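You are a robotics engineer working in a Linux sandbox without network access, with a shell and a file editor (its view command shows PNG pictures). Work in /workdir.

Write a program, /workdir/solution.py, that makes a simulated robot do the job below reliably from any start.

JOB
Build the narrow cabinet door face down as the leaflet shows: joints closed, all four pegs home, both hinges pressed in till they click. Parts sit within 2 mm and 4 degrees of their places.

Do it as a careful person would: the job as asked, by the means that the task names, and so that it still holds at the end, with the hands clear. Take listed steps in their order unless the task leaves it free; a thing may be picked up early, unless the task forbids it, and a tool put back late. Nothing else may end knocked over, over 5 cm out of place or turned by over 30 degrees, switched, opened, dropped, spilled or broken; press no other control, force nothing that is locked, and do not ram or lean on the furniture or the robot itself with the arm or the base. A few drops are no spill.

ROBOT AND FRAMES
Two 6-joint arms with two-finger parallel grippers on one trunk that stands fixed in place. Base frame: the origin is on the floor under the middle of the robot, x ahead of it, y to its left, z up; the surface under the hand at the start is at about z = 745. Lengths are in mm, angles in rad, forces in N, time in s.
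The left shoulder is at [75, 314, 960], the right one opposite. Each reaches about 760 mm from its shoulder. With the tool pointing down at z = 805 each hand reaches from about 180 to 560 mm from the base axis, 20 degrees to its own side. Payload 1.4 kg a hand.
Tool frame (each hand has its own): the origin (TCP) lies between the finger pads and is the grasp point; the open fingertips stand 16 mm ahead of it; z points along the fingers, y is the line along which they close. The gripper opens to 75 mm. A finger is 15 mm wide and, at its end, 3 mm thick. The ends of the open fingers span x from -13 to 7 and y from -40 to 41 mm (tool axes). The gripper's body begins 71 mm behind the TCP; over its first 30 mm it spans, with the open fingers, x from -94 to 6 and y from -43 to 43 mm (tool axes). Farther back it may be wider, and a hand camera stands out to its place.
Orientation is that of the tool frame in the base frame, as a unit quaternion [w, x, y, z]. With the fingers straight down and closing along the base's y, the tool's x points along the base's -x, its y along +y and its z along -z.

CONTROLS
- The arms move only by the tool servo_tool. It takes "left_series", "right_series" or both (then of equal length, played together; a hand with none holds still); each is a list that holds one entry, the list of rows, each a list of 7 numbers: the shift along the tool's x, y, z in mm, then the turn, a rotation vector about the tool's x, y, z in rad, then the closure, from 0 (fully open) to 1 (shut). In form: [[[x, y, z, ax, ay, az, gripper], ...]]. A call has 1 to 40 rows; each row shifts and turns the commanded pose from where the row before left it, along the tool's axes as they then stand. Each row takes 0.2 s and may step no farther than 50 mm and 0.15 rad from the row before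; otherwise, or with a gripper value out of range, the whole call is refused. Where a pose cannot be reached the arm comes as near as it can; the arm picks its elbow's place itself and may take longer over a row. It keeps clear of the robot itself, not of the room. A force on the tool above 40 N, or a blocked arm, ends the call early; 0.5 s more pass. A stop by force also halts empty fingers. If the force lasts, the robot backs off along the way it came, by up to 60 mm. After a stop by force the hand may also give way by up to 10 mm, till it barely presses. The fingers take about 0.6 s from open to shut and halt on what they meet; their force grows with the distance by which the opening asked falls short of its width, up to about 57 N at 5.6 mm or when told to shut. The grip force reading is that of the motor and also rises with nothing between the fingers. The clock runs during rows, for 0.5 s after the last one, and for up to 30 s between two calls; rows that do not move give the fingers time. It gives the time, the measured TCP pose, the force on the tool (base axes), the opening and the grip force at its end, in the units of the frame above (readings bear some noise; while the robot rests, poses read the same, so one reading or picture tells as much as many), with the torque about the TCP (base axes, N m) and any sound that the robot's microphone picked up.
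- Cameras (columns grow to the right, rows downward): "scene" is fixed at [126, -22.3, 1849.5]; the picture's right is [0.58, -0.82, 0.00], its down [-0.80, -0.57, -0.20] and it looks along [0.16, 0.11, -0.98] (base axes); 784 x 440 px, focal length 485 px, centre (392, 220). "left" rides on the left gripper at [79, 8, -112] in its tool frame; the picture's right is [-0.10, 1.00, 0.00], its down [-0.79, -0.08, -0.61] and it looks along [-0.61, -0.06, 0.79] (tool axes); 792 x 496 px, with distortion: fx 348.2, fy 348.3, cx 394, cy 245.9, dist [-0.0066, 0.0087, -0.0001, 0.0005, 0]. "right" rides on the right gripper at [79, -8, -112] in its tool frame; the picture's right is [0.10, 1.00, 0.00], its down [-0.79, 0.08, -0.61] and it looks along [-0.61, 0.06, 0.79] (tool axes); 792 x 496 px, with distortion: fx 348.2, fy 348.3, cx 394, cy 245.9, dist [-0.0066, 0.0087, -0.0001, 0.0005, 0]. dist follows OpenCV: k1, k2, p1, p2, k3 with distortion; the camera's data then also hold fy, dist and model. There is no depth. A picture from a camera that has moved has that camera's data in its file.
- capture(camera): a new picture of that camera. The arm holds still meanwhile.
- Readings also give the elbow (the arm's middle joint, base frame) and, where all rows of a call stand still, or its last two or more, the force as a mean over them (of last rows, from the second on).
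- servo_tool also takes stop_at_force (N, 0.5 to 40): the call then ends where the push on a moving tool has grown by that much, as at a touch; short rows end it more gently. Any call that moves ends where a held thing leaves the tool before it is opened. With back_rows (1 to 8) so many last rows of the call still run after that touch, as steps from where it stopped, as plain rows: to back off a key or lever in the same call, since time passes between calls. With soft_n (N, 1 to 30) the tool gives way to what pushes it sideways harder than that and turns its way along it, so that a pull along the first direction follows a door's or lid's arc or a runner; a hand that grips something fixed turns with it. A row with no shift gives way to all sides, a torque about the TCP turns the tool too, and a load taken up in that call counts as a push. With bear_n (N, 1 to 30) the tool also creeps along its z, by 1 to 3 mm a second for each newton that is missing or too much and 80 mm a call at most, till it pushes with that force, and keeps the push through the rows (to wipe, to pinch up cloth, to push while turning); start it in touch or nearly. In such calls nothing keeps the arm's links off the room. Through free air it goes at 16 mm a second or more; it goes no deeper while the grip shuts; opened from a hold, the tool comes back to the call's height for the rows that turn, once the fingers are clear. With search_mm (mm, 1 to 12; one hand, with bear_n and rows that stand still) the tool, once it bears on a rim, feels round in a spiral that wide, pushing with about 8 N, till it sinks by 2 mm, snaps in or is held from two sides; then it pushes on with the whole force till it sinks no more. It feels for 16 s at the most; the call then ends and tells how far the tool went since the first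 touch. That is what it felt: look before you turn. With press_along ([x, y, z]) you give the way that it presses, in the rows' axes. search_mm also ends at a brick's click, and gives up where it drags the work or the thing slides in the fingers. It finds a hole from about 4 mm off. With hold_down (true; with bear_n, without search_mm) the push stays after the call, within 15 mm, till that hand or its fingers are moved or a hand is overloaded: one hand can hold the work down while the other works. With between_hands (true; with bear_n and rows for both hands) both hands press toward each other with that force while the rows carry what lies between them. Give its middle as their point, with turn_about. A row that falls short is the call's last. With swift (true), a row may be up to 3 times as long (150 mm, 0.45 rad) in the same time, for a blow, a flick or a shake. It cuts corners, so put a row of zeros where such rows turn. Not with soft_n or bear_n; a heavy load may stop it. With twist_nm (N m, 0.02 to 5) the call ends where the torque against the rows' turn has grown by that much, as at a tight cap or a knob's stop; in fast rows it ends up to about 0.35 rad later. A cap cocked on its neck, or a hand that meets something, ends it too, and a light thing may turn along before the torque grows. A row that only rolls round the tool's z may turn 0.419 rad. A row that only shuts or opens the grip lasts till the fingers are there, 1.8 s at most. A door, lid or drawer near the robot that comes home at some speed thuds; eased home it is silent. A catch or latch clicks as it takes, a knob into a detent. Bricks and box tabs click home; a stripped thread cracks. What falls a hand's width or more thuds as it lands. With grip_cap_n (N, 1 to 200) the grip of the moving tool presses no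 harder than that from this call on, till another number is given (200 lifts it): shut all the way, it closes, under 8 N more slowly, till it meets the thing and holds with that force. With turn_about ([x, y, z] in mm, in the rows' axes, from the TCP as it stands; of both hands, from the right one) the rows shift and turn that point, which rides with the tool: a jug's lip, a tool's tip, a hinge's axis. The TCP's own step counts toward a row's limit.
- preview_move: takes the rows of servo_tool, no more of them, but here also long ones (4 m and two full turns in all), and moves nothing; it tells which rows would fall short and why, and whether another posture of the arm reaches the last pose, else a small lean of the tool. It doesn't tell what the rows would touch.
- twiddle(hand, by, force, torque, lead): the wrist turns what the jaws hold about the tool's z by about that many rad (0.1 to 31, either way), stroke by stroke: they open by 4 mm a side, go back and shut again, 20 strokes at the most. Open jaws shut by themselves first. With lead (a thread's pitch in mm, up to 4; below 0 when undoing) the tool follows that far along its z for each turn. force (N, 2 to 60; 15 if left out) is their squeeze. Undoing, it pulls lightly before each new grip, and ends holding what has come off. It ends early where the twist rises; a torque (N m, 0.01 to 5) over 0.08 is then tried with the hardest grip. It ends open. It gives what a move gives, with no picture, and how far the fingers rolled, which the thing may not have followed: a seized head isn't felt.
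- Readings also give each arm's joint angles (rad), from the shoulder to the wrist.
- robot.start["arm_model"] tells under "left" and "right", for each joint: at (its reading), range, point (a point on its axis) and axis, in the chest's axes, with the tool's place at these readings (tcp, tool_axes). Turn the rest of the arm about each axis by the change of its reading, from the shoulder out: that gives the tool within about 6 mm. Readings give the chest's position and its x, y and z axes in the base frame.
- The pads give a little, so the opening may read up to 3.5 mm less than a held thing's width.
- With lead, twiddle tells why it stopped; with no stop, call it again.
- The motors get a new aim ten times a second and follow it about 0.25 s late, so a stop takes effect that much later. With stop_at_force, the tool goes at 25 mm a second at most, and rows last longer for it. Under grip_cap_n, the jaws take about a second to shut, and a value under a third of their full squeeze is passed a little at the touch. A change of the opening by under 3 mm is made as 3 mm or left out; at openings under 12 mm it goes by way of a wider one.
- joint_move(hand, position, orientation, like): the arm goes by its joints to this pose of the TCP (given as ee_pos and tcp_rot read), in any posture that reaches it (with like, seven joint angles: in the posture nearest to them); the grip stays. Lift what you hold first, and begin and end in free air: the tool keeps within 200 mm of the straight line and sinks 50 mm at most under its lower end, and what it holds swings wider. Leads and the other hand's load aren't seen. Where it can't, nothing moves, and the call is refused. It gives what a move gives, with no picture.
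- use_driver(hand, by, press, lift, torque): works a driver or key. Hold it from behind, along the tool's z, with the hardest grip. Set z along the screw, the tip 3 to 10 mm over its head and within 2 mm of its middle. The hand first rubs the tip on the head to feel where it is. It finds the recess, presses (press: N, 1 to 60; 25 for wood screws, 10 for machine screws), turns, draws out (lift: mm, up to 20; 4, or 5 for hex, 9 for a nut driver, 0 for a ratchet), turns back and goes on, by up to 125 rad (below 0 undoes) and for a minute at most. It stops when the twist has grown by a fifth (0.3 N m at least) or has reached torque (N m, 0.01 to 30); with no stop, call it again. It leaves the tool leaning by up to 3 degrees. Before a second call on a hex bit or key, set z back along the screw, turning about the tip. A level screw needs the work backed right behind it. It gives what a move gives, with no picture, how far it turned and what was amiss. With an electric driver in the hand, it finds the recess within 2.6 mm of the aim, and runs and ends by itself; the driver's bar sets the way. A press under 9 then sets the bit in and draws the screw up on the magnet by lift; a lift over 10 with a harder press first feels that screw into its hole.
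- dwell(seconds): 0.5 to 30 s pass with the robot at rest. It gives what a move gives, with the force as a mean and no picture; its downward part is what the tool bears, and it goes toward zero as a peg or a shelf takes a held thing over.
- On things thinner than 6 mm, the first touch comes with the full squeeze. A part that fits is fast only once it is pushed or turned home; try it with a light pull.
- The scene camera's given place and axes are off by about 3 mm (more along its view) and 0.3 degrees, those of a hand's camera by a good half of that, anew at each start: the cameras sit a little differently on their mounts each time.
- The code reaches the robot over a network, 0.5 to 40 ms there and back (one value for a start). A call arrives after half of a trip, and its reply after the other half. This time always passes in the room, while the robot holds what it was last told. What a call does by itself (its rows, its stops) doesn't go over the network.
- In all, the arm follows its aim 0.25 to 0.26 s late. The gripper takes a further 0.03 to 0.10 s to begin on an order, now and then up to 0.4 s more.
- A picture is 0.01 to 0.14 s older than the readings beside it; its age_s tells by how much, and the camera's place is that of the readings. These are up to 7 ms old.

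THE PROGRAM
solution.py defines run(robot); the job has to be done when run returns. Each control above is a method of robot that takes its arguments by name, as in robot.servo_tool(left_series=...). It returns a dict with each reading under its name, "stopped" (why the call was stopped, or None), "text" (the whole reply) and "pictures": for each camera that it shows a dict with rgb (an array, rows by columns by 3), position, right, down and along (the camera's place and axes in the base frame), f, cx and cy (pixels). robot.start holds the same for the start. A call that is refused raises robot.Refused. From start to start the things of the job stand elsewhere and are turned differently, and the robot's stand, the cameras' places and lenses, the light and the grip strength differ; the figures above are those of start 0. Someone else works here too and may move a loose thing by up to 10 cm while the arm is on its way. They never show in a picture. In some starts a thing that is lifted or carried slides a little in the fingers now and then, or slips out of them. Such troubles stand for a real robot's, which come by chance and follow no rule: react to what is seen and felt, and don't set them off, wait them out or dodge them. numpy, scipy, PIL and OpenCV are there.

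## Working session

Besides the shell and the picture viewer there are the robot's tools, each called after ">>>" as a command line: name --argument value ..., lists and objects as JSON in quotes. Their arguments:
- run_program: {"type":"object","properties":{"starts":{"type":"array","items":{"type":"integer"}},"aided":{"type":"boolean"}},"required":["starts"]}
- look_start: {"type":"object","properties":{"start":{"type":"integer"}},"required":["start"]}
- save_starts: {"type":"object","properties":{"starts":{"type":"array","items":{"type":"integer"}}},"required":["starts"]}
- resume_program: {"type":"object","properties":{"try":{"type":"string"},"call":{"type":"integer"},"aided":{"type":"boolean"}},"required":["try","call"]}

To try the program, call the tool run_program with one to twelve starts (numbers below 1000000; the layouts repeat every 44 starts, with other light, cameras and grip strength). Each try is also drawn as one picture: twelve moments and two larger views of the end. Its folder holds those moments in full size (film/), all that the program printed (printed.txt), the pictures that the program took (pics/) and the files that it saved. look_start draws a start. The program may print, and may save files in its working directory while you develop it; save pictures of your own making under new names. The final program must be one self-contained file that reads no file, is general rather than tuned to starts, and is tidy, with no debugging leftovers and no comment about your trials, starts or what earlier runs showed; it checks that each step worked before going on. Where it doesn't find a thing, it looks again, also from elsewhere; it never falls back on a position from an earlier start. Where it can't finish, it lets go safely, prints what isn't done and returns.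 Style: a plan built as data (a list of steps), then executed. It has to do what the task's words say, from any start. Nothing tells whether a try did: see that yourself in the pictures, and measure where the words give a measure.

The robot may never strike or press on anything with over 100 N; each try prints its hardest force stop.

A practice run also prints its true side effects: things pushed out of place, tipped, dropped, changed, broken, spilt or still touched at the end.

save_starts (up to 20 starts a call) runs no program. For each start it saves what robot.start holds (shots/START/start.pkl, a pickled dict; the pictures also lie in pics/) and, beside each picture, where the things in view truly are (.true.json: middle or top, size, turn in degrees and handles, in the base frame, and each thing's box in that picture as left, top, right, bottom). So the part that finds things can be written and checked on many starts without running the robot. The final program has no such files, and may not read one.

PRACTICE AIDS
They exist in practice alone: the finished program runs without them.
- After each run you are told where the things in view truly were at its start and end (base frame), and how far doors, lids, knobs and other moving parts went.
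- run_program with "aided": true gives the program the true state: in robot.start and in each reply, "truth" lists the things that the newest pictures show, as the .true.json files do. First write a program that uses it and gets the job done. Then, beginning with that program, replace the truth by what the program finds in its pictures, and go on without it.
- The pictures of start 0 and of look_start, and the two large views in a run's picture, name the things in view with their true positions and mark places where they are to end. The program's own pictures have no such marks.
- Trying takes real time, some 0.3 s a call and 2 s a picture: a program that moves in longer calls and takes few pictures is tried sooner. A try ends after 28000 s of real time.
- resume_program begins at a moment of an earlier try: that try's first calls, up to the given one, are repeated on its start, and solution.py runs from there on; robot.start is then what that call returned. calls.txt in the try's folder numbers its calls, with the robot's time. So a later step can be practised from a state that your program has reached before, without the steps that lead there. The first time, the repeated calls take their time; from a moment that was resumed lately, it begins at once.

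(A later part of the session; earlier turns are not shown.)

```bash
cd /workdir; cat src/p7_parts.py src/p8_hands.py
```

```text
from p6_shop import *
# ---------------------------------------------------------------- the parts and how they are gripped


class Grip:
    """A tool pose in a part's frame, with the part's width between the fingers; slant is how level the camera's sight of it is."""

    def __init__(self, yaw, pitch, centre, depth, width, cost):
        R = rz(yaw) @ ry(pitch) @ DOWN
        self.T = pose(R, np.array(centre) + R @ (depth * FINGER_AXIS - FINGERTIP))
        self.width, self.cost, self.slant = width, cost, np.linalg.norm(unit(apply(self.T, (79, 0, -112)))[:2])


def flat_grips(yaw, width, height, shifts):
    """Grips from above on a part that lies on the board, with the fingertips just over the board."""
    grips = []
    for flip, pitch, shift in itertools.product((0, np.pi), np.arange(-40, 41, 10) * DEG, shifts):
        depth = (height - 3.0 - 6.5 * abs(np.sin(pitch))) / -(ry(pitch) @ DOWN @ FINGER_AXIS)[2]
        grips.append(Grip(yaw + flip, pitch, rz(yaw) @ (shift, 0, height), depth, width, (pitch / 0.6) ** 2 + (shift / 30) ** 2))
    return grips


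def hinge_grips():
    """Grips on the hinge's arm, and across its cup for where the arm cannot be got at."""
    holds = ((58, 11), (58, 5), (66, 4), (50, 5), (42, 6.5), (34, 5))
    grips = [Grip(flip, pitch * DEG, (1, 0, height), depth, 16, (11 - depth) / 10)
             for flip in (0, np.pi) for pitch in range(-150, 151, 10) for height, depth in holds]
    grips += [Grip(flip, pitch * DEG, (0, 0, 3), 3, 35, 5) for flip in (0, np.pi) for pitch in range(-130, 131, 10)]
    return [grip for grip in grips if clearance(hand_body(grip.width + 4), grip.T, HINGE, np.eye(4)) > 1.0]


def peg_grips():
    """Grips on the peg's upper end, and shallow slanting ones for a peg that lies on its side."""
    holds = [(pitch, 31, 7 - abs(pitch) / 25, (pitch / 35) ** 2) for pitch in range(-50, 51, 10)]
    holds += [(side * pitch, 29, depth, 4) for side in (1, -1) for pitch, depth in ((45, -2.2), (52, -1.2), (60, -0.3))]
    return [Grip(yaw * DEG, pitch * DEG, (0, 0, height), depth, 8, cost) for yaw in range(0, 360, 15) for pitch, height, depth, cost in holds]


def door_parts():
    def around(span, step):
        return np.arange(0, span, step) * DEG

    level = np.eye(4)
    stile = flat_grips(np.pi / 2, 52, 10, (0, -20, 20, -40, 40))
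    rail = flat_grips(0, 52, 10, (0,)) + [Grip(yaw, pitch * DEG, (0, 0, 19), 4.5 - abs(pitch) / 12, 48, 6)
                                          for yaw in (np.pi / 2, -np.pi / 2) for pitch in (-20, 0, 20)]
    hinge, hinge_rests = hinge_grips(), [(level, around(360, 30)), (pose(ry(-105 * DEG), (0, 0, 21)), around(360, 15))]
    peg, peg_rests = peg_grips(), [(level, [0]), (pose(ry(np.pi / 2), (0, 0, 4)), around(180, 15))]
    parts = [Thing('bored stile', BORED_STILE, 0.5, 1.5, [(level, around(360, 4))], 2, stile),
             Thing('plain stile', PLAIN_STILE, 0.4, 1.6, [(level, around(360, 4))], 2, stile),
             Thing('panel', PANEL, 0.5, 0.6, [(level, around(360, 5))], 1, flat_grips(np.pi / 2, 59, 9, (0, -20, 20)))]
    parts += [Thing('rail', RAIL, 0.47, 0.3, [(level, around(180, 12))], 2, rail) for _ in range(2)]
    parts += [Thing('hinge', HINGE, 0.3, 0.6, hinge_rests, 1, hinge) for _ in range(2)]
    return parts + [Thing('peg', PEG, 0.35, 0.0, peg_rests, 1, peg) for _ in range(4)]
from p7_parts import *
# ---------------------------------------------------------------- picking up, carrying and setting down

SNUG, ROOMY, WIDE = 9, 15, 22
CAREFUL = (0.7, 0.7, 0.7, 0.012, 0.012, 0.012)
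GRASPED = variances(0.7, 0.7, 0.3, 0.004, 0.004, 0.008)
PINCHED = variances(1, 1, 0, 0, 0, 0.015)
SET_DOWN = variances(2, 2, 0.1, 0.001, 0.001, 0.03)
SPARE_SPOTS = list(itertools.product((-90, -130, -170, -210), range(-300, 301, 60)))


class Hands(Shop):
    """Chooses grips and arms, and moves things from place to place, by way of spare spots where one grip won't do."""

    # ---- choosing

    def rough_costs(self, thing, places):
        """For each place, arm and grip: how awkward that is for the joints."""
        tools = np.array(places)[:, None] @ np.array([grip.T for grip in thing.grips])
        lowest = (tools[..., 2, :3] @ hand_body(0).corners.T).min(-1) + tools[..., 2, 3]
        floor = np.array([min(BOARD_Z, apply(T, thing.shape.corners)[:, 2].min()) for T in places])
        costs = []
        for arm in self.arms:
            q = np.array([self.chart.rough_joints(arm.hand, at(z=z) @ tools) for z in (0, 45)])
            room = np.nan_to_num(np.minimum(q - np.maximum(JOINT_LOW, (-9, -9, 0.45, -9, -9, -9)), JOINT_HIGH - q), nan=-1).min(0)
            cost = 2 * np.exp(-room / 0.15).sum(-1) + [grip.cost for grip in thing.grips]
            costs.append(np.where((room.min(-1) > 0.09) & (lowest > floor[:, None] + 0.5), cost, np.inf))
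        return np.concatenate(costs, 1)

    def leeway(self, thing, T, grip, spare=SNUG):
        """How near the open hand comes to other things on its way down to this grip."""
        body, tool = hand_body(min(75, grip.width + spare)), T @ grip.T
        if self.room(body, tool, [(self.bench.T, GROUND)], 2) < 0.5:
            return 0.0
        others = self.clutter(thing)
        return min(self.room(body, raised(tool, z), others, 12) for z in (0, 15, 35))

    def spare_places(self, thing):
        """Where the thing may be let go on the board, each with the place in which it then comes to rest."""
        places = []
        for (rest, _), (x, y), yaw in itertools.product(thing.rests, SPARE_SPOTS, np.arange(0, 360, 30) * DEG):
            if thing.shape is PEG and (yaw or tilt_of(rest)):
                continue
            T = at(yaw=yaw) @ rest
            T[:2, 3] += (x, y) - apply(T, thing.shape.middle)[:2]
            if self.on_board(thing, self.bench.T @ T, 4):
                places.append((T, T))
                if thing.shape is HINGE and not tilt_of(rest):
                    places.append((T @ at(x=-16) @ pose(ry(-15 * DEG)) @ at(x=16), T))
        return places

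    def is_free(self, thing, T, room=12):
        return self.room(thing.shape, T, self.clutter(thing), room) >= room

    def choose(self, thing, goals, most):
        """The cost and the first move of the easiest way to any goal: arm, grip, and the goal or else a spare place.

        A goal is a list of places that the thing has to pass in one grip.
        """
        spare, count = self.spare_places(thing), len(thing.grips)
        drops = [self.bench.T @ drop for drop, _ in spare]
        rests = [self.bench.T @ rest for _, rest in spare]
        tables = {'start': ([[thing.T]], self.rough_costs(thing, [thing.T])),
                  'goal': ([[place.T for place in goal] for goal in goals],
                           np.array([self.rough_costs(thing, [place.T for place in goal]).max(0) for goal in goals])),
                  'drop': ([[T] for T in drops], self.rough_costs(thing, drops)),
                  'rest': ([[T] for T in rests], self.rough_costs(thing, rests))}
        start, goal, drop, rest = (costs for _, costs in tables.values())
        goal += np.tile([0 if thing.shape.bright else 3 * grip.slant ** 6 + 8 * max(0, 0.45 - grip.slant) for grip in thing.grips], 2)
        for grip in thing.snags:
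            start += np.tile([4 * np.exp(-np.linalg.norm(gap(grip.T, other.T) * (1, 1, 1, 30, 30, 30)) / 8) for other in thing.grips], 2)
        checked = set()
        for _ in range(1500):
            held, links = [start[0]], []
            for _ in range(most):
                down = held[-1] + drop
                up = down.min(1)[:, None] + 4 + rest
                held.append(up.min(0))
                links.append((up.argmin(0), down.argmin(1)))
            totals = np.array(held)[:, None] + goal
            hops, g, k = np.unravel_index(totals.argmin(), totals.shape)
            if np.isinf(totals.min()):
                break
            way = [('goal', g, k)]
            for spots, grips in links[:hops][::-1]:
                way += [('rest', spots[k], k), ('drop', spots[k], grips[spots[k]])]
                k = grips[spots[k]]
            way.append(('start', 0, k))
            fresh = [entry for entry in way if entry not in checked]
            if not fresh:
                target = goals[g] if not hops else [Place(self.bench, T) for T in spare[way[-2][1]]]
                return totals.min(), self.arms[k // count], thing.grips[k % count], target, not hops
            for table, row, k in fresh:
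                checked.add((table, row, k))
                places, costs = tables[table]
                if table == 'drop' and not self.is_free(thing, places[row][0]):
                    costs[row] = np.inf
                    continue
                room = min(self.leeway(thing, T, thing.grips[k % count]) for T in places[row])
                cost = 8 * np.exp((1 - room) / 2.5) if room >= 1 else np.inf
                for twin in (k % count, k % count + count):
                    costs[row, twin] += cost
                    checked.add((table, row, twin))
        return np.inf, None, None, None, False

    # ---- handling

    def lift_for(self, thing, tool):
        """How far the hand has to rise for its fingertips to be over the thing."""
        return apply(thing.T, thing.shape.corners)[:, 2].max() - apply(tool, FINGERTIP)[2]

    def reach(self, arm, T):
        q = arm.joints(T, 0.02)
        if q is None:
            raise OutOfReach('the %s arm cannot reach that far' % arm.hand)
        self.travel(arm, q)

    def take(self, arm, thing, grip):
        spare = max((WIDE, ROOMY, SNUG), key=lambda spare: min(spare / 2, self.leeway(thing, thing.T, grip, spare)))
        lift = self.lift_for(thing, thing.T @ grip.T)
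        thing.snags.append(grip)
        self.open(arm, grip.width + spare)
        self.reach(arm, raised(thing.T @ grip.T, lift + 22))
        for height in (lift + 5, 0):
            self.make_sure(thing, thing in self.look(arm, thing).seen, 'is not where it was')
            arm.straight(raised(thing.T @ grip.T, height))
        arm.settle(thing.T @ grip.T, (1.2, 1.2, 0.8, 0.015, 0.015, 0.015), FINGERTIP, tries=5)
        self.make_sure(thing, np.linalg.norm(arm.miss(thing.T @ grip.T, FINGERTIP)[:3]) < 3.5, 'is not reached by the fingers')
        arm.grip(0)
        self.chart.loosen(thing, PINCHED)
        self.make_sure(thing, -5 < arm.opening - grip.width < 2.5, 'is not between the fingers')
        seen = thing in self.look(arm, thing).seen or thing.shape is PEG
        note('took', thing.name, arm.hand, seen, arm.opening, arm.miss(thing.T @ grip.T, FINGERTIP) * (1, 1, 1, 57, 57, 57))
        self.make_sure(thing, seen and np.linalg.norm(arm.miss(thing.T @ grip.T, FINGERTIP)[:3]) < 5, 'has dodged the fingers')
        arm.load, arm.hold, arm.width = thing, inv(arm.tool) @ thing.T, arm.opening
        thing.slack = GRASPED * (1 if thing.shape.bright else 4)
        if not thing.joined:
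            arm.straight(raised(arm.tool, 24))
            self.check_load(arm)
        thing.snags.clear()

    @staticmethod
    def make_sure(thing, holds, trouble):
        if not holds:
            thing.missed = True
            raise Setback('the %s %s' % (thing.name, trouble))

    def open(self, arm, opening):
        if abs(arm.opening - min(opening, 75)) > 3:
            arm.grip(opening)

    def check_load(self, arm):
        """Looks at the load, which has to be in the hand still and, unless it is small and dark, plain to see."""
        view = self.look(arm)
        if not arm.holds or arm.load.shape.bright and arm.load not in view.seen:
            raise Setback('the %s is not safe in the hand' % arm.load.name)

    def tool_for(self, arm, place):
        return place.T @ inv(arm.hold)

    def steer(self, arm, place, point, tolerance, way=UP, **how):
        """Brings a point of the load to its place, and looks again until the pictures agree."""
        for _ in range(3):
            arm.settle(self.tool_for(arm, place), tolerance, apply(arm.hold, point), way, **how)
            self.check_load(arm)
            if abs(arm.astray(self.tool_for(arm, place), tolerance, apply(arm.hold, point), way)[0]).max() < 1.3:
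                return True
        return False

    def lower(self, arm, place, height=20):
        """Carries the load over its place and down to just above it."""
        self.reach(arm, self.tool_for(arm, place.moved(z=height)))
        self.check_load(arm)
        arm.straight(self.tool_for(arm, place.moved(z=3)))

    def let_go(self, arm, spare, rest=None, spread=SET_DOWN):
        """Opens the hand and lifts it clear; rest is where the load will settle. Returns whether it is seen there."""
        thing, T = arm.load, arm.tool @ arm.hold
        if rest:
            self.chart.tie(thing, rest.base, spread, rest.offset)
        elif thing.shape.bright:
            self.chart.put(thing, at(*T[:2, 3], BOARD_Z, yaw_of(T)), spread)
        else:
            self.chart.put(thing, T, variances(1, 1, 2, 0.02, 0.02, 0.02))
        arm.load = None
        arm.unburden()
        arm.grip(arm.opening + spare + 2)
        arm.straight(raised(arm.tool, self.lift_for(thing, arm.tool) + 15), free=False)
        if not arm.in_step:
            arm.resync()
        return self.watch(arm, thing)

    def touch_down(self, arm, drop, rest):
        arm.straight(self.tool_for(arm, drop.moved(z=3)))
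        arm.settle(self.tool_for(arm, drop.moved(z=2)), (2, 2, 1, 0.015, 0.015, 0.03), arm.hold[:3, 3])
        arm.straight(self.tool_for(arm, drop.moved(z=-0.5)), free=False)
        return self.let_go(arm, SNUG, rest)

    def set_down(self, arm, drop, rest):
        thing = arm.load
        self.reach(arm, self.tool_for(arm, drop.moved(z=20)))
        self.check_load(arm)
        self.make_sure(thing, self.touch_down(arm, drop, rest) or self.confirm(thing), 'did not stay where it was put')

    def fetch(self, things, goals):
        """Gets the handiest of some things into a hand that can take it along a goal; returns the arm and that goal."""
        for _ in range(6):
            ways = [(*self.choose(thing, goals, 0 if thing.joined else 3), thing) for thing in things]
            cost, arm, grip, target, final, thing = min(ways, key=lambda way: way[0])
            if np.isinf(cost):
                raise Setback('no grip takes the %s to its place' % thing.name)
            note('fetch', thing.name, arm.hand, cost, final, self.in_door(thing.T)[:3, 3], tilt_of(thing.T) / DEG, 'grip', grip.T[:3, 3], grip.T[:3, 2])
            self.take(arm, thing, grip)
            if final:
                return arm, target
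            self.set_down(arm, *target)
            things = [thing]
        raise Setback('the %s keeps coming to lie wrong' % thing.name)

    def move_aside(self, thing, zone):
        """Sets the thing down on a spare spot outside a zone of the bench."""
        rests = [Place(self.bench, rest) for drop, rest in self.spare_places(thing) if drop is rest]
        goals = [[rest] for rest in rests if clearance(thing.shape, rest.offset, zone, np.eye(4), 12) >= 12 and self.is_free(thing, rest.T, 25)]
        arm, (rest,) = self.fetch([thing], goals)
        self.set_down(arm, rest, rest)

    def unload(self, arm):
        """Leaves what the hand holds in its joint, or else on the nearest free spot, level if the hand can do that."""
        thing = arm.load
        if thing.joined:
            return self.let_go(arm, 5)
        self.rise(arm, apply(thing.T, thing.shape.corners)[:, 2].min(), 24)
        here = inv(self.bench.T) @ thing.T
        rest = thing.rest_like(here)
        heading = np.arctan2(here[1, 2], here[0, 2]) if thing.shape is PEG and tilt_of(rest) else yaw_of(here)
        spots = sorted([tuple(here[:2, 3])] + SPARE_SPOTS, key=lambda spot: np.linalg.norm(spot - here[:2, 3]))
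        for R, (x, y), turn in itertools.product((rz(heading) @ rest[:3, :3], here[:3, :3]), spots, (0, -0.6, 0.6)):
            place = Place(self.bench, pose(rz(turn) @ R, (x, y, -(thing.shape.corners @ R[2]).min())))
            tool = self.tool_for(arm, place)
            if self.on_board(thing, place.T, 15) and self.is_free(thing, place.T) and all(
                    arm.joints(raised(tool, z)) is not None for z in (0, 45)) and self.room(
                    hand_body(arm.opening + SNUG), tool, self.obstacles(), 1) > -1:
                self.reach(arm, raised(tool, 20))
                self.look(arm)
                return self.touch_down(arm, place, place)
        self.shove(arm, raised(arm.tool, -150), -UP, 2, arm.hold[:3, 3], 6.0)
        arm.ease(-UP)
        self.let_go(arm, SNUG)
        thing.missed = True

    @staticmethod
    def rise(arm, z, height):
        """Lifts the hand straight up till what is now at z is height over the board, or as far as the arm reaches."""
        for share in (1, 0.6, 0.3):
            above = raised(arm.tool, share * max(0, BOARD_Z + height - z))
            if arm.joints(above, 0.015) is not None:
                return arm.straight(above, free=False)

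    def free_hands(self):
        """After a setback: sets down what is held, notes what was lost, and lifts the hands clear."""
        for arm in self.arms:
            if arm.hand in self.parked:
                continue
            arm.follow([arm.q + arm.give], free=False)
            arm.unburden()
            if arm.holds:
                self.unload(arm)
            elif arm.load:
                lost, arm.load = arm.load, None
                lost.missed = True
            if arm.opening < 74 and arm.closure > 0.95:
                arm.grip(arm.opening + SNUG)
            self.rise(arm, apply(arm.tool, FINGERTIP)[2], 90)
            if not arm.in_step:
                arm.resync()

    # ---- pushing

    def shove(self, arm, tool, way, most, point, step=3.0, enough=0.4, haste=1.0):
        """Moves along way toward the pose tool, pressing harder while it sticks; returns how far it stays short."""
        force, aside = 0.0, np.zeros(3)
        for _ in range(60):
            miss = arm.miss(tool, point)[:3]
            short = miss @ way
            across = miss - short * way
            note('shove', short, force, (arm.miss(tool, point) * (1, 1, 1, 1000, 1000, 1000)).round(1), aside, arm.force)
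            if short < enough or force > most or np.linalg.norm(arm.force) > most + 11:
                break
            astray = np.linalg.norm(across) > 1.3 and np.linalg.norm(aside) < 1.5
            aside = aside + 0.15 * across if astray else aside * (0.5 if across @ aside < np.linalg.norm(aside) else 1)
            ahead = 0 if astray else min(step, short + 0.5)
            arm.straight(at(*way * (ahead - short)) @ tool, force=way * force + aside, point=point, free=False, pace=8.0)
            gained = short - arm.miss(tool, point)[:3] @ way
            if not astray:
                force += haste * (0.35 * force + 1 if gained < 0.3 * ahead else -0.4 * force if gained > 1.3 * ahead else 0)
        return short

    @staticmethod
    def push_postures(height):
        """Tool poses against an edge of some height, with opening and cost: spread fingers head on, or shut ones side on."""
        postures = [(ry(pitch * DEG) @ DOWN, 70, abs(pitch + 32) / 57) for pitch in range(-40, -14, 5)]
        postures += [(ry(pitch * DEG) @ rz(yaw * DEG) @ DOWN, 0, 1.5 + abs(pitch + 22) / 57) for pitch in (-10, -20, -30) for yaw in (90, -90)]
        for R, opening, cost in postures:
            fingers = Body(hand_body(opening).solids[:2], 1.0).points @ R.T
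            lift = 4.5 - fingers[:, 2].min()
            yield pose(R, (-fingers[fingers[:, 2] + lift < height, 0].max(), 0, lift)), opening, cost

    def push(self, edge, height, distance, most, haste=1.0):
        """Pushes a part's edge by distance along its x; returns how far the fingers went beyond where the edge was."""
        options = []
        for (offset, opening, cost), arm in itertools.product(self.push_postures(height), self.arms):
            tools = [edge.T @ at(x=x, z=z) @ offset for x, z in ((-5, 30), (-5, 0), (distance, 0))]
            joints = [arm.joints(T, 0.1) for T in tools]
            room = min(self.room(hand_body(opening), T, self.clutter(), 10) for T in tools[:2])
            if all(q is not None for q in joints) and room > 1.5:
                options.append((cost - room / 20 + np.exp(-(joints[2][2] - 0.5) / 0.3), arm, offset, opening))
        if not options:
            raise Setback('no room to push')
        _, arm, offset, opening = min(options, key=lambda option: option[0])
        note('push', arm.hand, opening, offset[:3, 2], offset[:3, 3])
        self.open(arm, opening)
        self.reach(arm, edge.T @ at(x=-5, z=30) @ offset)
        self.look(arm)
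        arm.straight(edge.T @ at(x=-5) @ offset)
        arm.settle(edge.T @ at(x=-5) @ offset, (1.5, 1.5, 1, 0.02, 0.02, 0.012), FINGERTIP)
        way = edge.T[:3, 0]
        short = self.shove(arm, edge.T @ at(x=distance) @ offset, way, most, FINGERTIP, 4.0, haste=haste)
        arm.ease(way, 3)
        arm.straight(at(*(-5 * way + 30 * UP)) @ arm.tool, free=False)
        return distance - short
```

```bash
cd /workdir; cat src/p9_job.py
```

```text
from p8_hands import *
# ---------------------------------------------------------------- the job

DOOR_ZONE = Body([box((-185, 30), (-168, 168), (0, 80))], 10)
MOST_TRIES = 8
PANEL_PLAY = 2.0
PUSHED = variances(5, 2, 0.1, 0.001, 0.001, 0.02)
HOPS = ((0, 0), (-1.2, 0), (0, 0), (1.2, 0), (-0.5, 1.2), (-0.5, -1.2), (-2.5, 0), (0, 0))
IN_HOLE = variances(0.2, 0.2, 2, 0.01, 0.01, 0.001)


class Job(Hands):
    def __init__(self, robot):
        super().__init__(robot, door_parts())
        self.bored, self.plain, self.panel = self.things[:3]
        self.rails, self.hinges, self.pegs = self.things[3:5], self.things[5:7], self.things[7:]
        self.views, self.passed, self.tries, self.left = [], set(), collections.Counter(), []
        self.frame_y, self.panel_range = None, np.array([-PANEL_PLAY, PANEL_PLAY])

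    def on_bench(self, x, y, z=10.0):
        return apply(self.bench.T, (x, y, z))

    def first_look(self, arm):
        """Looks for the bored stile from high above, before anything is known of the arm's errors."""
        side = SIDE[arm.hand]
        guesses = [at(x, y, BOARD_Z, yaw) for x in (440, 500, 560, 620) for y in (-80, 50, 180) for yaw in (-0.08, 0, 0.08)]
        for x, y, z, pitch in ((370, 40 + 90 * side, 940, -25), (340, 40 + 30 * side, 980, -12), (420, 40 + 150 * side, 970, -32)):
            self.travel(arm, inverse(arm.hand, pose(ry(pitch * DEG) @ DOWN, (x, y, z))))
            view = self.picture(arm)
            fit = locate(view, BORED_STILE, guesses, variances(60, 60, 40, 0.12, 0.12, 0.12), 90, (), 12)
            fit = refine(view, BORED_STILE, fit.T, fit.T, variances(60, 60, 40, 0.12, 0.12, 0.12), (), (12, 8, 5, 3, 2, 2))
            if fit.score < 0.65 or fit.shown < 0.5:
                continue
            if not self.bored.known:
                self.chart.put(self.bored, at(*fit.T[:2, 3], BOARD_Z, yaw_of(fit.T)), FLAT + variances(60, 60, 0, 0, 0, 0))
                self.chart.tie(self.bench, self.bored, variances(1, 1, 0.05, 0.0003, 0.0003, 0.003))
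                self.bored.known = self.bench.known = True
            self.chart.update(view, self.bored, fit)
            self.measure(view, self.bench)
            return
        raise Setback('the bored stile is not to be seen')

    def calibrate(self, hand):
        arm = self.arms[hand == 'left']
        side = SIDE[hand]
        self.first_look(arm)
        views = []
        for y, distance, toward in ((40, 300, (-0.5, -0.4, 0.8)), (100, 260, (-0.4, 0.5, 0.8)), (0, 240, (-0.8, 0.2, 0.55))):
            views.append(self.look_at(self.on_bench(0, y * side), distance, arms=[arm], toward=unit(np.array(toward) * (1, side, 1)), unlike=views))
        spots = {'left': ((-190, 120), (-190, 340), (0, 360)), 'right': ((-190, -130), (-190, -300), (-50, -290))}[hand]
        for x, y in spots:
            self.views.append(self.look_at(self.on_bench(x, y), 330, arms=[arm], toward=unit(np.array([-0.3, 0, 1.0]))))

    def survey(self):
        for hand in ('right', 'left'):
            self.calibrate(hand)
        for peg, (x, y) in zip(self.pegs, PEG_STORE):
            self.chart.tie(peg, self.bench, variances(1, 1, 0.3, 0.01, 0.01, 0.001), at(x, y))
            peg.known, peg.missed = True, False
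        for thing in [self.panel, self.plain] + self.rails + self.hinges:
            self.spot(self.views, thing)
        self.views = []

    def refresh(self):
        """Finds what has gone missing; nothing is fitted while a thing that was seen before lies nobody knows where."""
        for thing in self.things:
            if thing.missed and not thing.seat and not self.find(thing) and thing in self.chart.things:
                thing.missed = True
                self.tries[self.left[0]] += 3
                raise Setback('the %s is lost' % thing.name)

    def loose(self, things):
        """Those of the things that are still to be fitted; if none of them has been found, they are sought anew."""
        things = [thing for thing in things if not thing.joined]
        found = [thing for thing in things if thing.known] or [thing for thing in things[:1] if self.find(thing)]
        if not found:
            self.tries[self.left[0]] += 3
            raise Setback('the %s is not to be found' % things[0].name)
        return found

    def choice(self, things, seat, reach):
        """The one of several like things that has entered this joint, or else the loose ones."""
        return [thing for thing in things if thing.joined and np.linalg.norm(self.off(thing, seat)[:2]) < reach] or self.loose(things)

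    def in_door(self, T):
        return inv(self.bored.T) @ T

    def stir(self):
        """Allows for the door having been pushed, and its parts against each other."""
        parts = [self.bored] + [thing for thing in self.resting() if thing.joined and not thing.seat]
        self.chart.jolt(parts, STIRRED)
        for thing in parts:
            self.chart.loosen(thing, STIRRED / 9)

    def review(self, thing):
        """Looks at a thing from above after it was pushed."""
        thing.missed = thing not in self.inspect(thing, 200).seen

    def report(self):
        note('door', *['%s %s %.1f;' % (t.name[:3], self.in_door(t.T)[:3, 3].round(1), yaw_of(self.in_door(t.T)) / DEG) for t in self.things if t.joined and not t.seat], 'stile', (inv(self.bench.T) @ self.bored.T)[:3, 3].round(1))

    def make_room(self, xs, ys, *but):
        zone = Body([box(xs, ys, (0, 80))], 10)
        for thing in self.resting(self.bored, *but):
            if not thing.joined and clearance(thing.shape, thing.T, zone, self.bench.T, 1) < 0:
                self.move_aside(thing, DOOR_ZONE)

    @staticmethod
    def off(thing, seat):
        """How far a thing lies from a seat, along the axes of the seat's base."""
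        return gap(seat.offset, inv(seat.base.T) @ thing.T)

    def miss(self, things, seats, *tolerance):
        """How many tolerances the best placed of the things lies from the nearest of the seats."""
        return min([np.inf] + [abs(self.off(thing, seat) / tolerance).max() for thing in things if thing.known for seat in seats])

    # ---- the bored stile

    def bored_miss(self):
        if self.panel.seat:
            return 0.0
        return self.miss([self.bored], [Place(self.bench, at(x=2))], 7, 12, 3, 0.05, 0.05, 0.035)

    def lay_bored(self):
        self.make_room((-62, 30), (-168, 168))
        if self.miss(self.loose([self.bored]), [Place(self.bench, at(x=-12))], 18, 11, 3, 0.05, 0.05, 0.12) > 1:
            arm, (place,) = self.fetch([self.bored], [[Place(self.bench, at(x=-12))]])
            self.set_down(arm, place, place)
        x = (inv(self.bench.T) @ self.bored.T)[0, 3]
        self.push(Place(self.bench, at(x - 26)), 19, 8 - x, 5)
        self.chart.tie(self.bored, self.bench, PUSHED, at(x=5))
        self.review(self.bored)

    # ---- the rails

    def rail_seat(self, side):
        return Place(self.bored, at(-50, 124 * side, 0, np.pi * (side < 0)))

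    def rail_miss(self, side):
        return self.miss(self.rails, [self.rail_seat(side)], 1.6, 1.5, 2, 0.05, 0.05, 0.035)

    def fit_rail(self, side):
        seat = self.rail_seat(side)
        rail = min(self.choice(self.rails, seat, 60), key=lambda rail: np.linalg.norm(self.off(rail, seat)[:2]))
        before, tip = seat.moved(-32, -2 * side), (52 * side, 0, 9.5)
        self.make_room((-145, -26), (80 * side, 168 * side), rail)
        views = []
        while rail.groove < 1.2 and not rail.joined and len(views) < 4:
            side_on = rail.T[:3, 1] * (-1) ** len(views) * -np.sign(rail.T[0, 1] + 1e-9)
            views.append(self.inspect(rail, 170, side_on + UP, views))
        arm, _ = self.fetch([rail], [[before, seat]])
        if not rail.joined:
            self.lower(arm, before)
            self.steer(arm, before.moved(z=1.2), tip, (1.5, 0.7, 0.7, 0.012, 0.012, 0.01))
        rail.joined, ahead = True, self.bored.T[:3, 0]
        for outward in (0.3, 0.9, -0.4, 1.6):
            if self.off(rail, seat)[0] < -18:
                arm.straight(self.tool_for(arm, seat.moved(-25, self.off(rail, seat)[1])), 3.0, free=False, pace=4.0)
                self.stir()
                self.steer(arm, seat.moved(-25, outward * side), tip, (1.5, 0.5, 1.2, 0.015, 0.015, 0.012), free=False)
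            self.shove(arm, self.tool_for(arm, seat.moved(7, outward * side)), ahead, 5, apply(arm.hold, tip))
            arm.ease(ahead)
            self.stir()
            self.check_load(arm)
            note('depth', self.off(rail, seat))
            if self.off(rail, seat)[0] > -3:
                break
        self.let_go(arm, WIDE)
        self.report()
        tell('rail', 'bored')

    # ---- the panel

    def panel_seats(self):
        return [Place(self.bored, at(-50, 0, 0, yaw)) for yaw in (0, np.pi)]

    def panel_miss(self):
        return self.miss([self.panel], self.panel_seats(), 2.2, 2.5, 2, 0.05, 0.05, 0.03)

    def enter_panel(self):
        self.make_room((-162, -26), (-112, 112), self.panel)
        goals = [[seat.moved(-60), seat.moved(-22)] for seat in self.panel_seats()]
        arm, (before, inside) = self.fetch([self.panel] if self.panel.joined else self.loose([self.panel]), goals)
        if self.panel.joined:
            arm.straight(self.tool_for(arm, before.moved(z=0.5)), 4.0, free=False, pace=6.0)
        else:
            self.lower(arm, before)
        self.steer(arm, before.moved(z=1.2), (0, 0, 9), (1.5, 0.7, 0.7, 0.004, 0.012, 0.008))
        ahead = self.bored.T[:3, 0]
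        arm.straight(self.tool_for(arm, before.moved(z=-0.5)), free=False)
        self.panel.joined = True
        self.shove(arm, self.tool_for(arm, inside.moved(z=-0.5)), ahead, 3, arm.hold[:3, 3], enough=2)
        arm.ease(ahead)
        self.stir()
        self.let_go(arm, 6)
        self.report()
        tell('rail', 'bored', 'panel')

    def has_entered(self, thing, x):
        return thing.joined and not thing.missed and self.in_door(thing.T)[0, 3] > x

    def push_home(self, thing, x, beyond, most):
        """Pushes a part that has entered its joints on to x, and beyond that if the door gives way."""
        T, (half, _, height) = self.in_door(thing.T), thing.shape.high
        self.push(Place(self.bored, at(T[0, 3] - half, T[1, 3])), height, x - T[0, 3] + beyond, most)
        self.chart.tie(thing, self.bored, PUSHED, at(x, T[1, 3], 0, np.pi * (T[0, 0] < 0)))
        self.stir()
        self.review(thing)
        self.report()
        tell('rail', 'stile', 'panel')

    def fit_panel(self):
        if not self.has_entered(self.panel, -85):
            self.enter_panel()
        if self.has_entered(self.panel, -85):
            self.push_home(self.panel, -50, 1.5, 4)

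    # ---- the plain stile

    def plain_miss(self):
        return self.miss([self.plain], [Place(self.bored, at(-100, 0, 0, np.pi))], 1.4, 2, 2, 0.05, 0.05, 0.01)

    def enter_plain(self):
        self.make_room((-182, -74), (-160, 160), self.plain)
        goal = [Place(self.bored, at(x, 0, 0, np.pi)) for x in (-132, -122)]
        arm, _ = self.fetch([self.plain] if self.plain.joined else self.loose([self.plain]), [goal])
        if self.plain.joined:
            arm.straight(self.tool_for(arm, goal[0].moved(z=0.5)), 4.0, free=False, pace=6.0)
        else:
            self.lower(arm, goal[0])
        tips = [apply(self.in_door(rail.T), (-52 * np.sign(self.in_door(rail.T)[0, 0]), 0, 0)) for rail in self.rails]
        note('tips', tips)
        before, inside = (place.moved(y=np.mean(tips, 0)[1]) for place in goal)
        self.steer(arm, before.moved(z=1.2), (0, 0, 9), (1.5, 0.4, 0.7, 0.005, 0.012, 0.005))
        ahead = self.bored.T[:3, 0]
        self.plain.joined = True
        for aside in (0, 1, -1, 2, -2):
            arm.settle(self.tool_for(arm, before.moved(2, aside, 0.3)), (1.5, 0.4, 0.8, 0.006, 0.015, 0.006), arm.hold[:3, 3], free=False)
            self.shove(arm, self.tool_for(arm, inside.moved(6, aside, -0.3)), ahead, 4, arm.hold[:3, 3], enough=1)
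            arm.ease(ahead)
            self.stir()
            self.check_load(arm)
            self.report()
            if self.has_entered(self.plain, -119):
                break
        self.let_go(arm, 5)
        self.report()

    def fit_plain(self):
        if not self.has_entered(self.plain, -120):
            self.enter_plain()
        if self.has_entered(self.plain, -120):
            for thing in self.rails + [self.panel]:
                seats = self.panel_seats() if thing is self.panel else [self.rail_seat(side) for side in (1, -1)]
                thing.seat = min(seats, key=lambda seat: np.linalg.norm(self.off(thing, seat)))
            self.push_home(self.plain, -100, 8, 12)

    # ---- pegs and hinges

    def find_hole(self, arm, seat, rim, twist):
        """Sets the load's end into its hole, whose rim lies so high over the seat; tries around, most along the line of sight."""
        thing = arm.load
        note('hold', arm.hand, arm.hold[:3, 3], rotvec(arm.tool[:3, :3] @ DOWN) / DEG)
        self.lower(arm, seat.moved(z=rim + 1), 16)
        for far, aside in HOPS:
            fall, sight = arm.fall(arm.hold[:3, 3]), unit((thing.T - arm.tool @ self.chart.mount[arm.hand])[:3, 3] * (1, 1, 0))
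            hole = seat.moved(*(far * sight + aside * np.cross(UP, sight)) @ seat.base.T[:3, :3])
            over = hole.moved(*(rim * UP - 3 * fall) @ seat.base.T[:3, :3])
            self.steer(arm, over, (0, 0, 0), (0.35, 0.35, 1.2, 0.02, 0.02, twist), fall)
            note('over', self.off(thing, over), arm.hold[:3, 3], np.sqrt(np.diag(thing.slack))[:3])
            arm.stoop(self.off(thing, seat)[2] - rim + 4, arm.hold[:3, 3])
            note('stooped', self.off(thing, seat), arm.force)
            self.shove(arm, self.tool_for(arm, hole.moved(z=rim - 7)), -UP, 4, arm.hold[:3, 3], 2.5)
            arm.ease(-UP)
            self.check_load(arm)
            note('touch', self.off(thing, seat), arm.hold[:3, 3])
            if self.off(thing, seat)[2] < rim - 3:
                thing.joined = True
                return
            arm.straight(raised(arm.tool, 3), free=False)
        raise Setback('the %s does not find its hole' % thing.name)

    def seated_miss(self, things, seat):
        return 0.0 if any(thing.seat and np.linalg.norm(self.off(thing, seat)[:3]) < 1 for thing in things) else np.inf

    def peg_seat(self, stile, side):
        return Place(self.bored, at(-12, 124 * side, 3)) if stile == 'bored' else Place(self.plain, at(-12, -124 * side, 3))

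    def peg_miss(self, *hole):
        return self.seated_miss(self.pegs, self.peg_seat(*hole))

    def fit_peg(self, *hole):
        seat = self.peg_seat(*hole)
        pegs = self.choice(self.pegs, seat, 10)
        if pegs[0].joined:
            self.push_home(self.plain, -100, 8, 12)
        goals = [[Place(seat.base, seat.offset @ at(z=z, yaw=yaw * DEG)) for z in (20, 0)] for yaw in range(0, 360, 15)]
        arm, (_, seat) = self.fetch(pegs, goals)
        peg = arm.load
        if not peg.joined:
            self.find_hole(arm, seat, 16, 0.05)
        for force in (7, 13, 19, 26):
            self.shove(arm, self.tool_for(arm, seat.moved(z=-3)), -UP, 4, arm.hold[:3, 3], 3.0)
            arm.press(force, arm.hold[:3, 3])
            arm.ease(-UP, 0)
            self.stir()
            self.check_load(arm)
            height = self.off(peg, seat)[2]
            note('pressed', force, self.off(peg, seat), arm.hold[:3, 3])
            if height < 1.5:
                break
        self.let_go(arm, SNUG, seat.moved(z=max(height, 0)), IN_HOLE)
        note('left', not peg.missed, self.off(peg, seat))
        tell('peg', 'stile')
        if self.off(peg, seat)[2] < 2:
            peg.seat = seat

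    def hinge_seat(self, side):
        return Place(self.bored, at(3.5, 62 * side, 8))

    def hinge_miss(self, side):
        return self.seated_miss(self.hinges, self.hinge_seat(side))

    def fit_hinge(self, side):
        seat = self.hinge_seat(side)
        arm, _ = self.fetch(self.choice(self.hinges, seat, 15), [[seat.moved(z=15), seat]])
        hinge, arm.heard = arm.load, ''
        if not hinge.joined:
            self.find_hole(arm, seat, 11, 0.012)
        try:
            self.shove(arm, self.tool_for(arm, seat.moved(z=-2)), -UP, 4, arm.hold[:3, 3], 3.0)
            for force in (10, 16, 22, 27, 32, 37, 42):
                if not arm.clicked and -arm.force[2] < 34:
                    arm.press(force, arm.hold[:3, 3])
                    note('press', force, self.off(hinge, seat), arm.force, arm.heard, arm.reply['stopped'])
        finally:
            hinge.seat = seat if arm.clicked else None
        arm.ease(-UP)
        self.stir()
        if not hinge.seat:
            self.check_load(arm)
            arm.straight(self.tool_for(arm, seat.moved(z=25)), 3.0, free=False, pace=6.0)
            hinge.joined = False
            raise Setback('the hinge does not click')
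        self.let_go(arm, SNUG)
        tell('hinge', 'stile')

    # ---- centring the panel, which the closed frame hides

    def centre_miss(self):
        return abs(self.panel_range).max() / 1.1

    def gauge_frame(self):
        """Measures the frame's y on the bench, always from one place. The panel stays on the board till a rail drags it."""
        self.stir()
        view = self.look_at(self.on_bench(0, 165), 220, self.bored, arms=self.arms[1:], toward=unit(OVER_THE_SHOULDER))
        self.make_sure(self.bored, self.bored in view.seen and self.bench in view.seen, 'is not where it was')
        y = apply(inv(self.bench.T) @ self.bored.T, (-50, 0, 0))[1]
        moved, self.frame_y = 0.0 if self.frame_y is None else y - self.frame_y, y
        self.panel_range = np.clip(self.panel_range - moved, -PANEL_PLAY, PANEL_PLAY)
        note('gauge', y, moved, self.panel_range, self.bench in view.seen)
        tell('stile', 'panel')
        return moved

    def centre_panel(self):
        """Slides the frame till the panel has to lie against one rail, then back by half of its play."""
        self.gauge_frame()
        lost = {1: 0.0, -1: 0.0}
        for _ in range(5):
            if self.centre_miss() > 1:
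                doubt = np.ptp(self.panel_range)
                shift = self.panel_range.mean() if doubt < 1.2 else np.copysign(doubt + 0.5, -self.frame_y)
                way = int(np.sign(shift))
                end = Place(self.bored, at(-50, -150 * way, 0, way * np.pi / 2))
                went = self.push(end, 19, abs(shift) + lost[way], 6, 0.15 if doubt < 1.2 else 0.5)
                self.bored.T, self.plain.T = (at(*end.T[:3, 0] * (went - lost[way])) @ T for T in (self.bored.T, self.plain.T))
                lost[way] = np.clip(went - way * self.gauge_frame(), -2, 3)
                note('slid', shift, went, lost)

    # ---- carrying out a plan

    def attempt(self, action, *args, recoveries=3):
        """Runs an action and returns whether it worked; after a setback, frees the hands."""
        try:
            action(*args)
            return True
        except (Setback, self.robot.Refused) as trouble:
            print('Setback: %s' % trouble)
            note('SETBACK %s' % trouble)
        if recoveries:
            self.attempt(self.free_hands, recoveries=recoveries - 1)
        return False

    def undone(self, plan):
        """The steps from the first one that is not done; one that has passed its check is allowed more slack."""
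        for k, step in enumerate(plan):
            if step.miss(self, *step.args) > (3 if step in self.passed else 1):
                self.passed.discard(step)
                return plan[k:]
            if step not in self.passed: note('PASSED', step.name); checkpoint(step)
            self.passed.add(step)
        return []

    def advance(self, plan):
        self.refresh()
        self.left = self.undone(plan)
        for step in self.left[:1]:
            self.tries[step] += 1
            if self.tries[step] <= MOST_TRIES:
                note('STEP', step.name, self.tries[step], step.miss(self, *step.args))
                step.do(self, *step.args)

    def execute(self, plan):
        """Works at the first step that is not done, till all are done or one has failed too often; returns the rest."""
        self.left = plan
        if any(self.attempt(self.survey) for _ in range(3)):
            for _ in range(5 * len(plan)):
                if self.left and self.tries[self.left[0]] <= MOST_TRIES:
                    self.attempt(self.advance, plan)
        for arm in self.arms:
            any(self.attempt(self.park, arm) for _ in range(2))
        return self.left


Step = collections.namedtuple('Step', 'name miss do args')

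PLAN = [Step('bored stile against the fence', Job.bored_miss, Job.lay_bored, ()),
        Step('left rail', Job.rail_miss, Job.fit_rail, (1,)),
        Step('right rail', Job.rail_miss, Job.fit_rail, (-1,)),
        Step('panel', Job.panel_miss, Job.fit_panel, ()),
        Step('plain stile', Job.plain_miss, Job.fit_plain, ()),
        Step('far left peg', Job.peg_miss, Job.fit_peg, ('bored', 1)),
        Step('far right peg', Job.peg_miss, Job.fit_peg, ('bored', -1)),
        Step('near right peg', Job.peg_miss, Job.fit_peg, ('plain', -1)),
        Step('near left peg', Job.peg_miss, Job.fit_peg, ('plain', 1)),
        Step('left hinge', Job.hinge_miss, Job.fit_hinge, (1,)),
        Step('right hinge', Job.hinge_miss, Job.fit_hinge, (-1,)),
        Step('panel centred', Job.centre_miss, Job.centre_panel, ())]


def run(robot):
    left = Job(robot).execute(PLAN)
    print('Not done: ' + ', '.join(step.name for step in left) if left else 'The door is built.')
```

```bash
cd /workdir; nproc; free -g | head -2; cat nt.sh; cat off.py; N=150 ./nt.sh 032_start17 | cut -c1-220
```

```text
2
               total        used        free      shared  buff/cache   available
Mem:               3           0           3           0           0           3
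#!/bin/bash
# notes without shove lines
for r in "$@"; do echo "== $r"; grep -v -e ' shove ' -e '^ *[~^]' -e 'ckpt' /workdir/runs/$r/notes.txt | grep -v '^  File "solution' | cut -c1-230 | tail -${N:-40}; done
from devrun import *
import devrun
class Dummy:
    start={}; Refused=Exception
def ck(path): return begin(Dummy(),'/workdir/runs/'+path+'.ckpt')[0]
== 032_start17
[32] find plain stile True
[34] confirm plain stile 0 0.20
[34] find panel True
[38] confirm panel 0 0.20
[38] find rail True
[40] confirm rail 0 0.32
[40] find rail True
[42] confirm rail 0 0.36
[42] PASSED bored stile against the fence
[42] STEP left rail 1 179.20
[44] fetch rail left 1.31 True [-222.44 -144.55    0.19] 0.00 grip [-4.69  0.   20.15] [ 0.34  0.   -0.94]
[56] SETBACK the rail is not reached by the fingers
[58] find rail True
[62] confirm rail 0 0.31
[62] STEP left rail 2 179.05
[62] fetch rail left 3.89 True [-222.32 -144.58    0.22] 0.00 grip [-6.58  0.   20.1 ] [ 0.5   0.   -0.87]
[72] took rail left True 51.00 [-0.23 -0.27  1.44  0.05  0.28 -0.01]
[109] SETBACK the left arm was stopped: stopped in row 8 (left hand): the arm was blocked; the commanded pose is now the measured one
[115] STEP left rail 3 1.11
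[115] fetch rail left 1.21 True [-48.23 124.22  -0.07] 0.00 grip [-4.69  0.   20.15] [ 0.34  0.   -0.94]
[125] took rail left True 51.00 [ 0.56  0.1  -2.06 -0.17 -0.35 -0.05]
[135] depth [-0.22  0.29  0.1   0.    0.01 -0.01]
[138] door rai [-50.5 125.3  -0. ] -0.4; stile [4.9 0.9 0. ]
[138] TRUTH boredsti [612, 13, 763] y-2 t0; doorrai [565, 139, 763] y-2 t0; doorrai [351, -291, 763] y80 t0;
[138] PASSED left rail
[138] STEP right rail 1 126.49
[138] fetch rail right 1.58 True [-252.38 -310.39    0.27] 0.01 grip [ 4.69 -0.   20.15] [-0.34  0.   -0.94]
[147] took rail right True 51.00 [-0.32 -0.28 -0.6   0.01  0.31 -0.35]
[186] depth [-0.47 -0.12  0.45 -0.    0.01 -0.  ]
[189] door rai [-50.8 125.4   0. ] -0.4; rai [ -50.3 -124.     0.2] 180.0; stile [6.1 0.  0. ]
[189] TRUTH boredsti [613, 12, 763] y-1 t0; doorrai [565, 138, 763] y-3 t0; doorrai [560, -111, 763] y178 t0;
[189] PASSED right rail
[189] STEP panel 1 113.81
[189] fetch panel right 9.74 False [ -50.64 -284.52    0.29] 0.00 grip [ 0.    1.39 18.7 ] [ 0.  0. -1.]
[199] SETBACK the panel is not reached by the fingers
[201] find panel True
[203] confirm panel 0 0.29
[203] STEP panel 2 113.69
[203] fetch panel right 9.86 False [ -50.73 -284.23    0.34] 0.00 grip [-0.   -1.39 18.7 ] [ 0.  0. -1.]
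[214] took panel right True 58.20 [ 0.13 -0.22  0.17  0.34 -0.01 -0.12]
[225] fetch panel left 5.05 True [-215.5  -120.17   -0.06] 0.06 grip [ 0.    6.81 20.1 ] [-0.   -0.5  -0.87]
[234] took panel left True 57.90 [-0.14 -0.56 -0.67  0.15  0.1  -0.07]
[258] door pan [-73.5  -0.2   0.1] -0.3; rai [-50.8 125.6  -0. ] -0.4; rai [ -50.3 -124.     0.2] 179.9; stile [ 6.4 -0.6  0. ]
[258] TRUTH boredsti [613, 12, 763] y-2 t0; doorrai [565, 138, 763] y-3 t0; doorrai [559, -111, 763] y179 t0; doorpan [539, 12, 760] y-2 t0;
[258] push left 70 [ 0.57  0.   -0.82] [-14.39   0.    20.8 ]
[286] door pan [-50.   -0.2   0. ] 0.0; rai [-51.7 125.4  -0. ] -0.7; rai [ -50.4 -124.2    0.2] 180.0; stile [ 6.4 -0.6  0. ]
[286] TRUTH boredsti [613, 12, 763] y-1 t0; plainsti [512, 380, 763] y88 t0; doorrai [566, 138, 763] y-3 t0; doorrai [560, -111, 763] y178 t0; doorpan [558, 13, 760] y0 t0;
[286] find bored stile True
[288] confirm bored stile 0 -0.04
[288] unconfirmed bored stile False 1.81
[290] confirm bored stile -0.04 0.05
[290] unconfirmed bored stile False 1.13
[294] confirm bored stile 0.05 0.15
[294] STEP panel 3 2.17
[294] push left 70 [ 0.57  0.   -0.82] [-14.39   0.    20.8 ]
[306] door pan [-51.8  -1.8  -0. ] 2.0; rai [-50.1 124.2   0. ] -1.3; rai [ -46.8 -129.4   -0. ] -179.6; stile [11.6 -2.6  0.1]
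[306] TRUTH boredsti [613, 12, 763] y-1 t0; plainsti [512, 380, 763] y88 t0; doorrai [566, 138, 763] y-3 t0; doorrai [560, -111, 763] y178 t0; doorpan [559, 13, 760] y0 t0;
[306] find bored stile True
[308] confirm bored stile 0 -0.04
[308] unconfirmed bored stile False 7.50
[310] confirm bored stile -0.04 0.06
[310] unconfirmed bored stile False 0.91
[314] confirm bored stile 0.06 0.15
[314] STEP panel 4 2.97
[314] push left 70 [ 0.57  0.   -0.82] [-14.39   0.    20.8 ]
[327] door pan [-50.   -7.6   0. ] 0.0; rai [-51.1 124.2  -0. ] -2.0; rai [ -50.3 -124.7    0. ] 179.4; stile [ 6.2 -0.1  0.1]
[327] TRUTH boredsti [613, 12, 763] y-1 t0; plainsti [512, 380, 763] y88 t0; doorrai [566, 138, 763] y-3 t0; doorrai [560, -111, 763] y178 t0; doorpan [561, 13, 760] y-1 t0;
[327] find panel True
[329] STEP left rail 4 3.30
[329] SETBACK no grip takes the rail to its place
[331] find bored stile True
[333] confirm bored stile 0 -0.03
[333] unconfirmed bored stile False 2.08
[335] confirm bored stile -0.03 0.05
[335] unconfirmed bored stile False 0.98
[339] confirm bored stile 0.05 0.15
[339] STEP left rail 5 1.09
[339] SETBACK no grip takes the rail to its place
[341] STEP left rail 6 1.09
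[341] SETBACK no grip takes the rail to its place
[343] STEP left rail 7 1.09
[343] SETBACK no grip takes the rail to its place
[345] STEP left rail 8 1.09
[345] SETBACK no grip takes the rail to its place
[349] END ['left rail', 'right rail', 'panel', 'plain stile', 'far left peg', 'far right peg', 'near right peg', 'near left peg', 'left hinge', 'right hinge', 'panel centred'] time 694.00 cpu 196.03
```

```bash
cd /workdir; cat show.py; cat multi.py; cat two.sh; python3 show.py 032_start17 -l 280 330
```

```text
"""show.py run n1 n2 ... [-s scale] [-c cols] [-k crop] [-p plain]: overlays of logged views"""
import sys,pickle,argparse
sys.path.insert(0,'/workdir/src')
from p9_job import *
from dev import draw,mont
SH={'bored stile':BORED_STILE,'plain stile':PLAIN_STILE,'panel':PANEL,'rail':RAIL,'hinge':HINGE,'peg':PEG,'bench':BENCH}
def shots(run): return pickle.load(open(f'/workdir/runs/{run}/log.pkl','rb'))['shots']
def view_of(s):
    p=dict(s['pic']); p['rgb']=cv2.imdecode(p['rgb'],1) if p['rgb'].ndim<3 else p['rgb']
    v=View(p,s['opening']); v.camera,v.tool,v.arm,v.q,v.effort=s['camera'],s['tool'],s['arm'],s['q'],s.get('effort'); v.seen={}; v.load=[]; return v
if __name__=='__main__':
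    a=argparse.ArgumentParser();a.add_argument('run');a.add_argument('n',nargs='*',type=int);a.add_argument('-c',type=int,default=2);a.add_argument('-s',type=float,default=1);a.add_argument('-k');a.add_argument('-p',action='store_true');a.add_argument('-l',nargs=2,type=int)
    a=a.parse_args(); S=shots(a.run)
    if not a.n:
        for s in S:
            if not a.l or a.l[0]<=s['n']<=a.l[1]: print(s['n'],s['arm'][0],' '.join('%s%s:%s'%('*'*h,n[:3],'%.2f'%sc if sc else '-') for n,T,sc,h in s['things'] if sc or h))
    else:
        ims=[]
        for n in a.n:
            s=min(S,key=lambda s:abs(s['n']-n)); v=view_of(s)
            im=draw(v,[] if a.p else [(SH[nm],T,(255,200,0) if h else (0,255,0) if sc else (0,0,255)) for nm,T,sc,h in s['things'] if nm!='bench' or sc],a.s,[int(x) for x in a.k.split(',')] if a.k else None)
            cv2.putText(im,str(s['n']),(3,16),0,0.6,(0,255,255),2); ims.append(im)
        mont(ims,'/workdir/v/a.png',min(a.c,len(ims)))
"""multi.py [-s scale -c cols -k crop -p] run:n,n run:n"""
from show import *
a=argparse.ArgumentParser();a.add_argument('x',nargs='*');a.add_argument('-c',type=int,default=4);a.add_argument('-s',type=float,default=1.5);a.add_argument('-k',default='262,70,522,290');a.add_argument('-p',action='store_true')
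a=a.parse_args(); ims=[]
for x in a.x:
    run,ns=x.split(':'); S=shots(run.replace('_','_start') if 'start' not in run else run)
    for n in map(int,ns.split(',')):
        s=min(S,key=lambda s:abs(s['n']-n)); v=view_of(s)
        im=draw(v,[] if a.p else [(SH[nm],T,(255,200,0) if h and sc else (0,255,0) if sc else (0,0,255)) for nm,T,sc,h in s['things'] if nm!='bench' or sc],a.s,[int(x) for x in a.k.split(',')] if a.k!='-' else None)
        cv2.putText(im,'%s:%d'%(run.split('_')[1],s['n']),(3,16),0,0.6,(0,255,255),2); ims.append(im)
import os
if os.path.exists('/workdir/v/a.png'): os.remove('/workdir/v/a.png')
mont(ims,'/workdir/v/a.png',min(a.c,len(ims)))
#!/bin/bash
# overlay above, brightened plain below
rm -f v/a.png v/b.png; python3 multi.py "$@"; cp v/a.png v/b.png; python3 multi.py "$@" -p; python3 -c "
import cv2,numpy as np
a=cv2.imread('v/a.png');b=cv2.imread('v/b.png');cv2.imwrite('v/a.png',np.vstack([b,np.clip(255*(a/255.)**0.6,0,255).astype('uint8')]))"
286 l 
288 l bor:0.73 pan:0.66 rai:0.72 rai:0.66
290 l bor:0.77 rai:0.89 rai:0.64 ben:0.96
294 r bor:0.91 pla:0.47 pan:0.63 hin:0.40 ben:0.87
298 l bor:0.86 pan:0.91 rai:0.88 rai:0.57
306 l pan:0.81 rai:0.57 rai:0.60
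308 l bor:0.73 rai:0.74
310 l bor:0.80 pan:0.84 rai:0.74 rai:0.67 ben:0.96
314 r bor:0.92 pla:0.54 pan:0.65 rai:0.57 hin:0.42 ben:0.88
318 l bor:0.86 pan:0.72 rai:0.76 rai:0.65
327 l bor:0.77 rai:0.69 hin:0.52
329 l pan:0.76 rai:0.60 rai:0.64 ben:0.50
```

```bash
cd /workdir; python3 show.py 032_start17 286 288 306 327 -c 2
```

```text
(no output)
```

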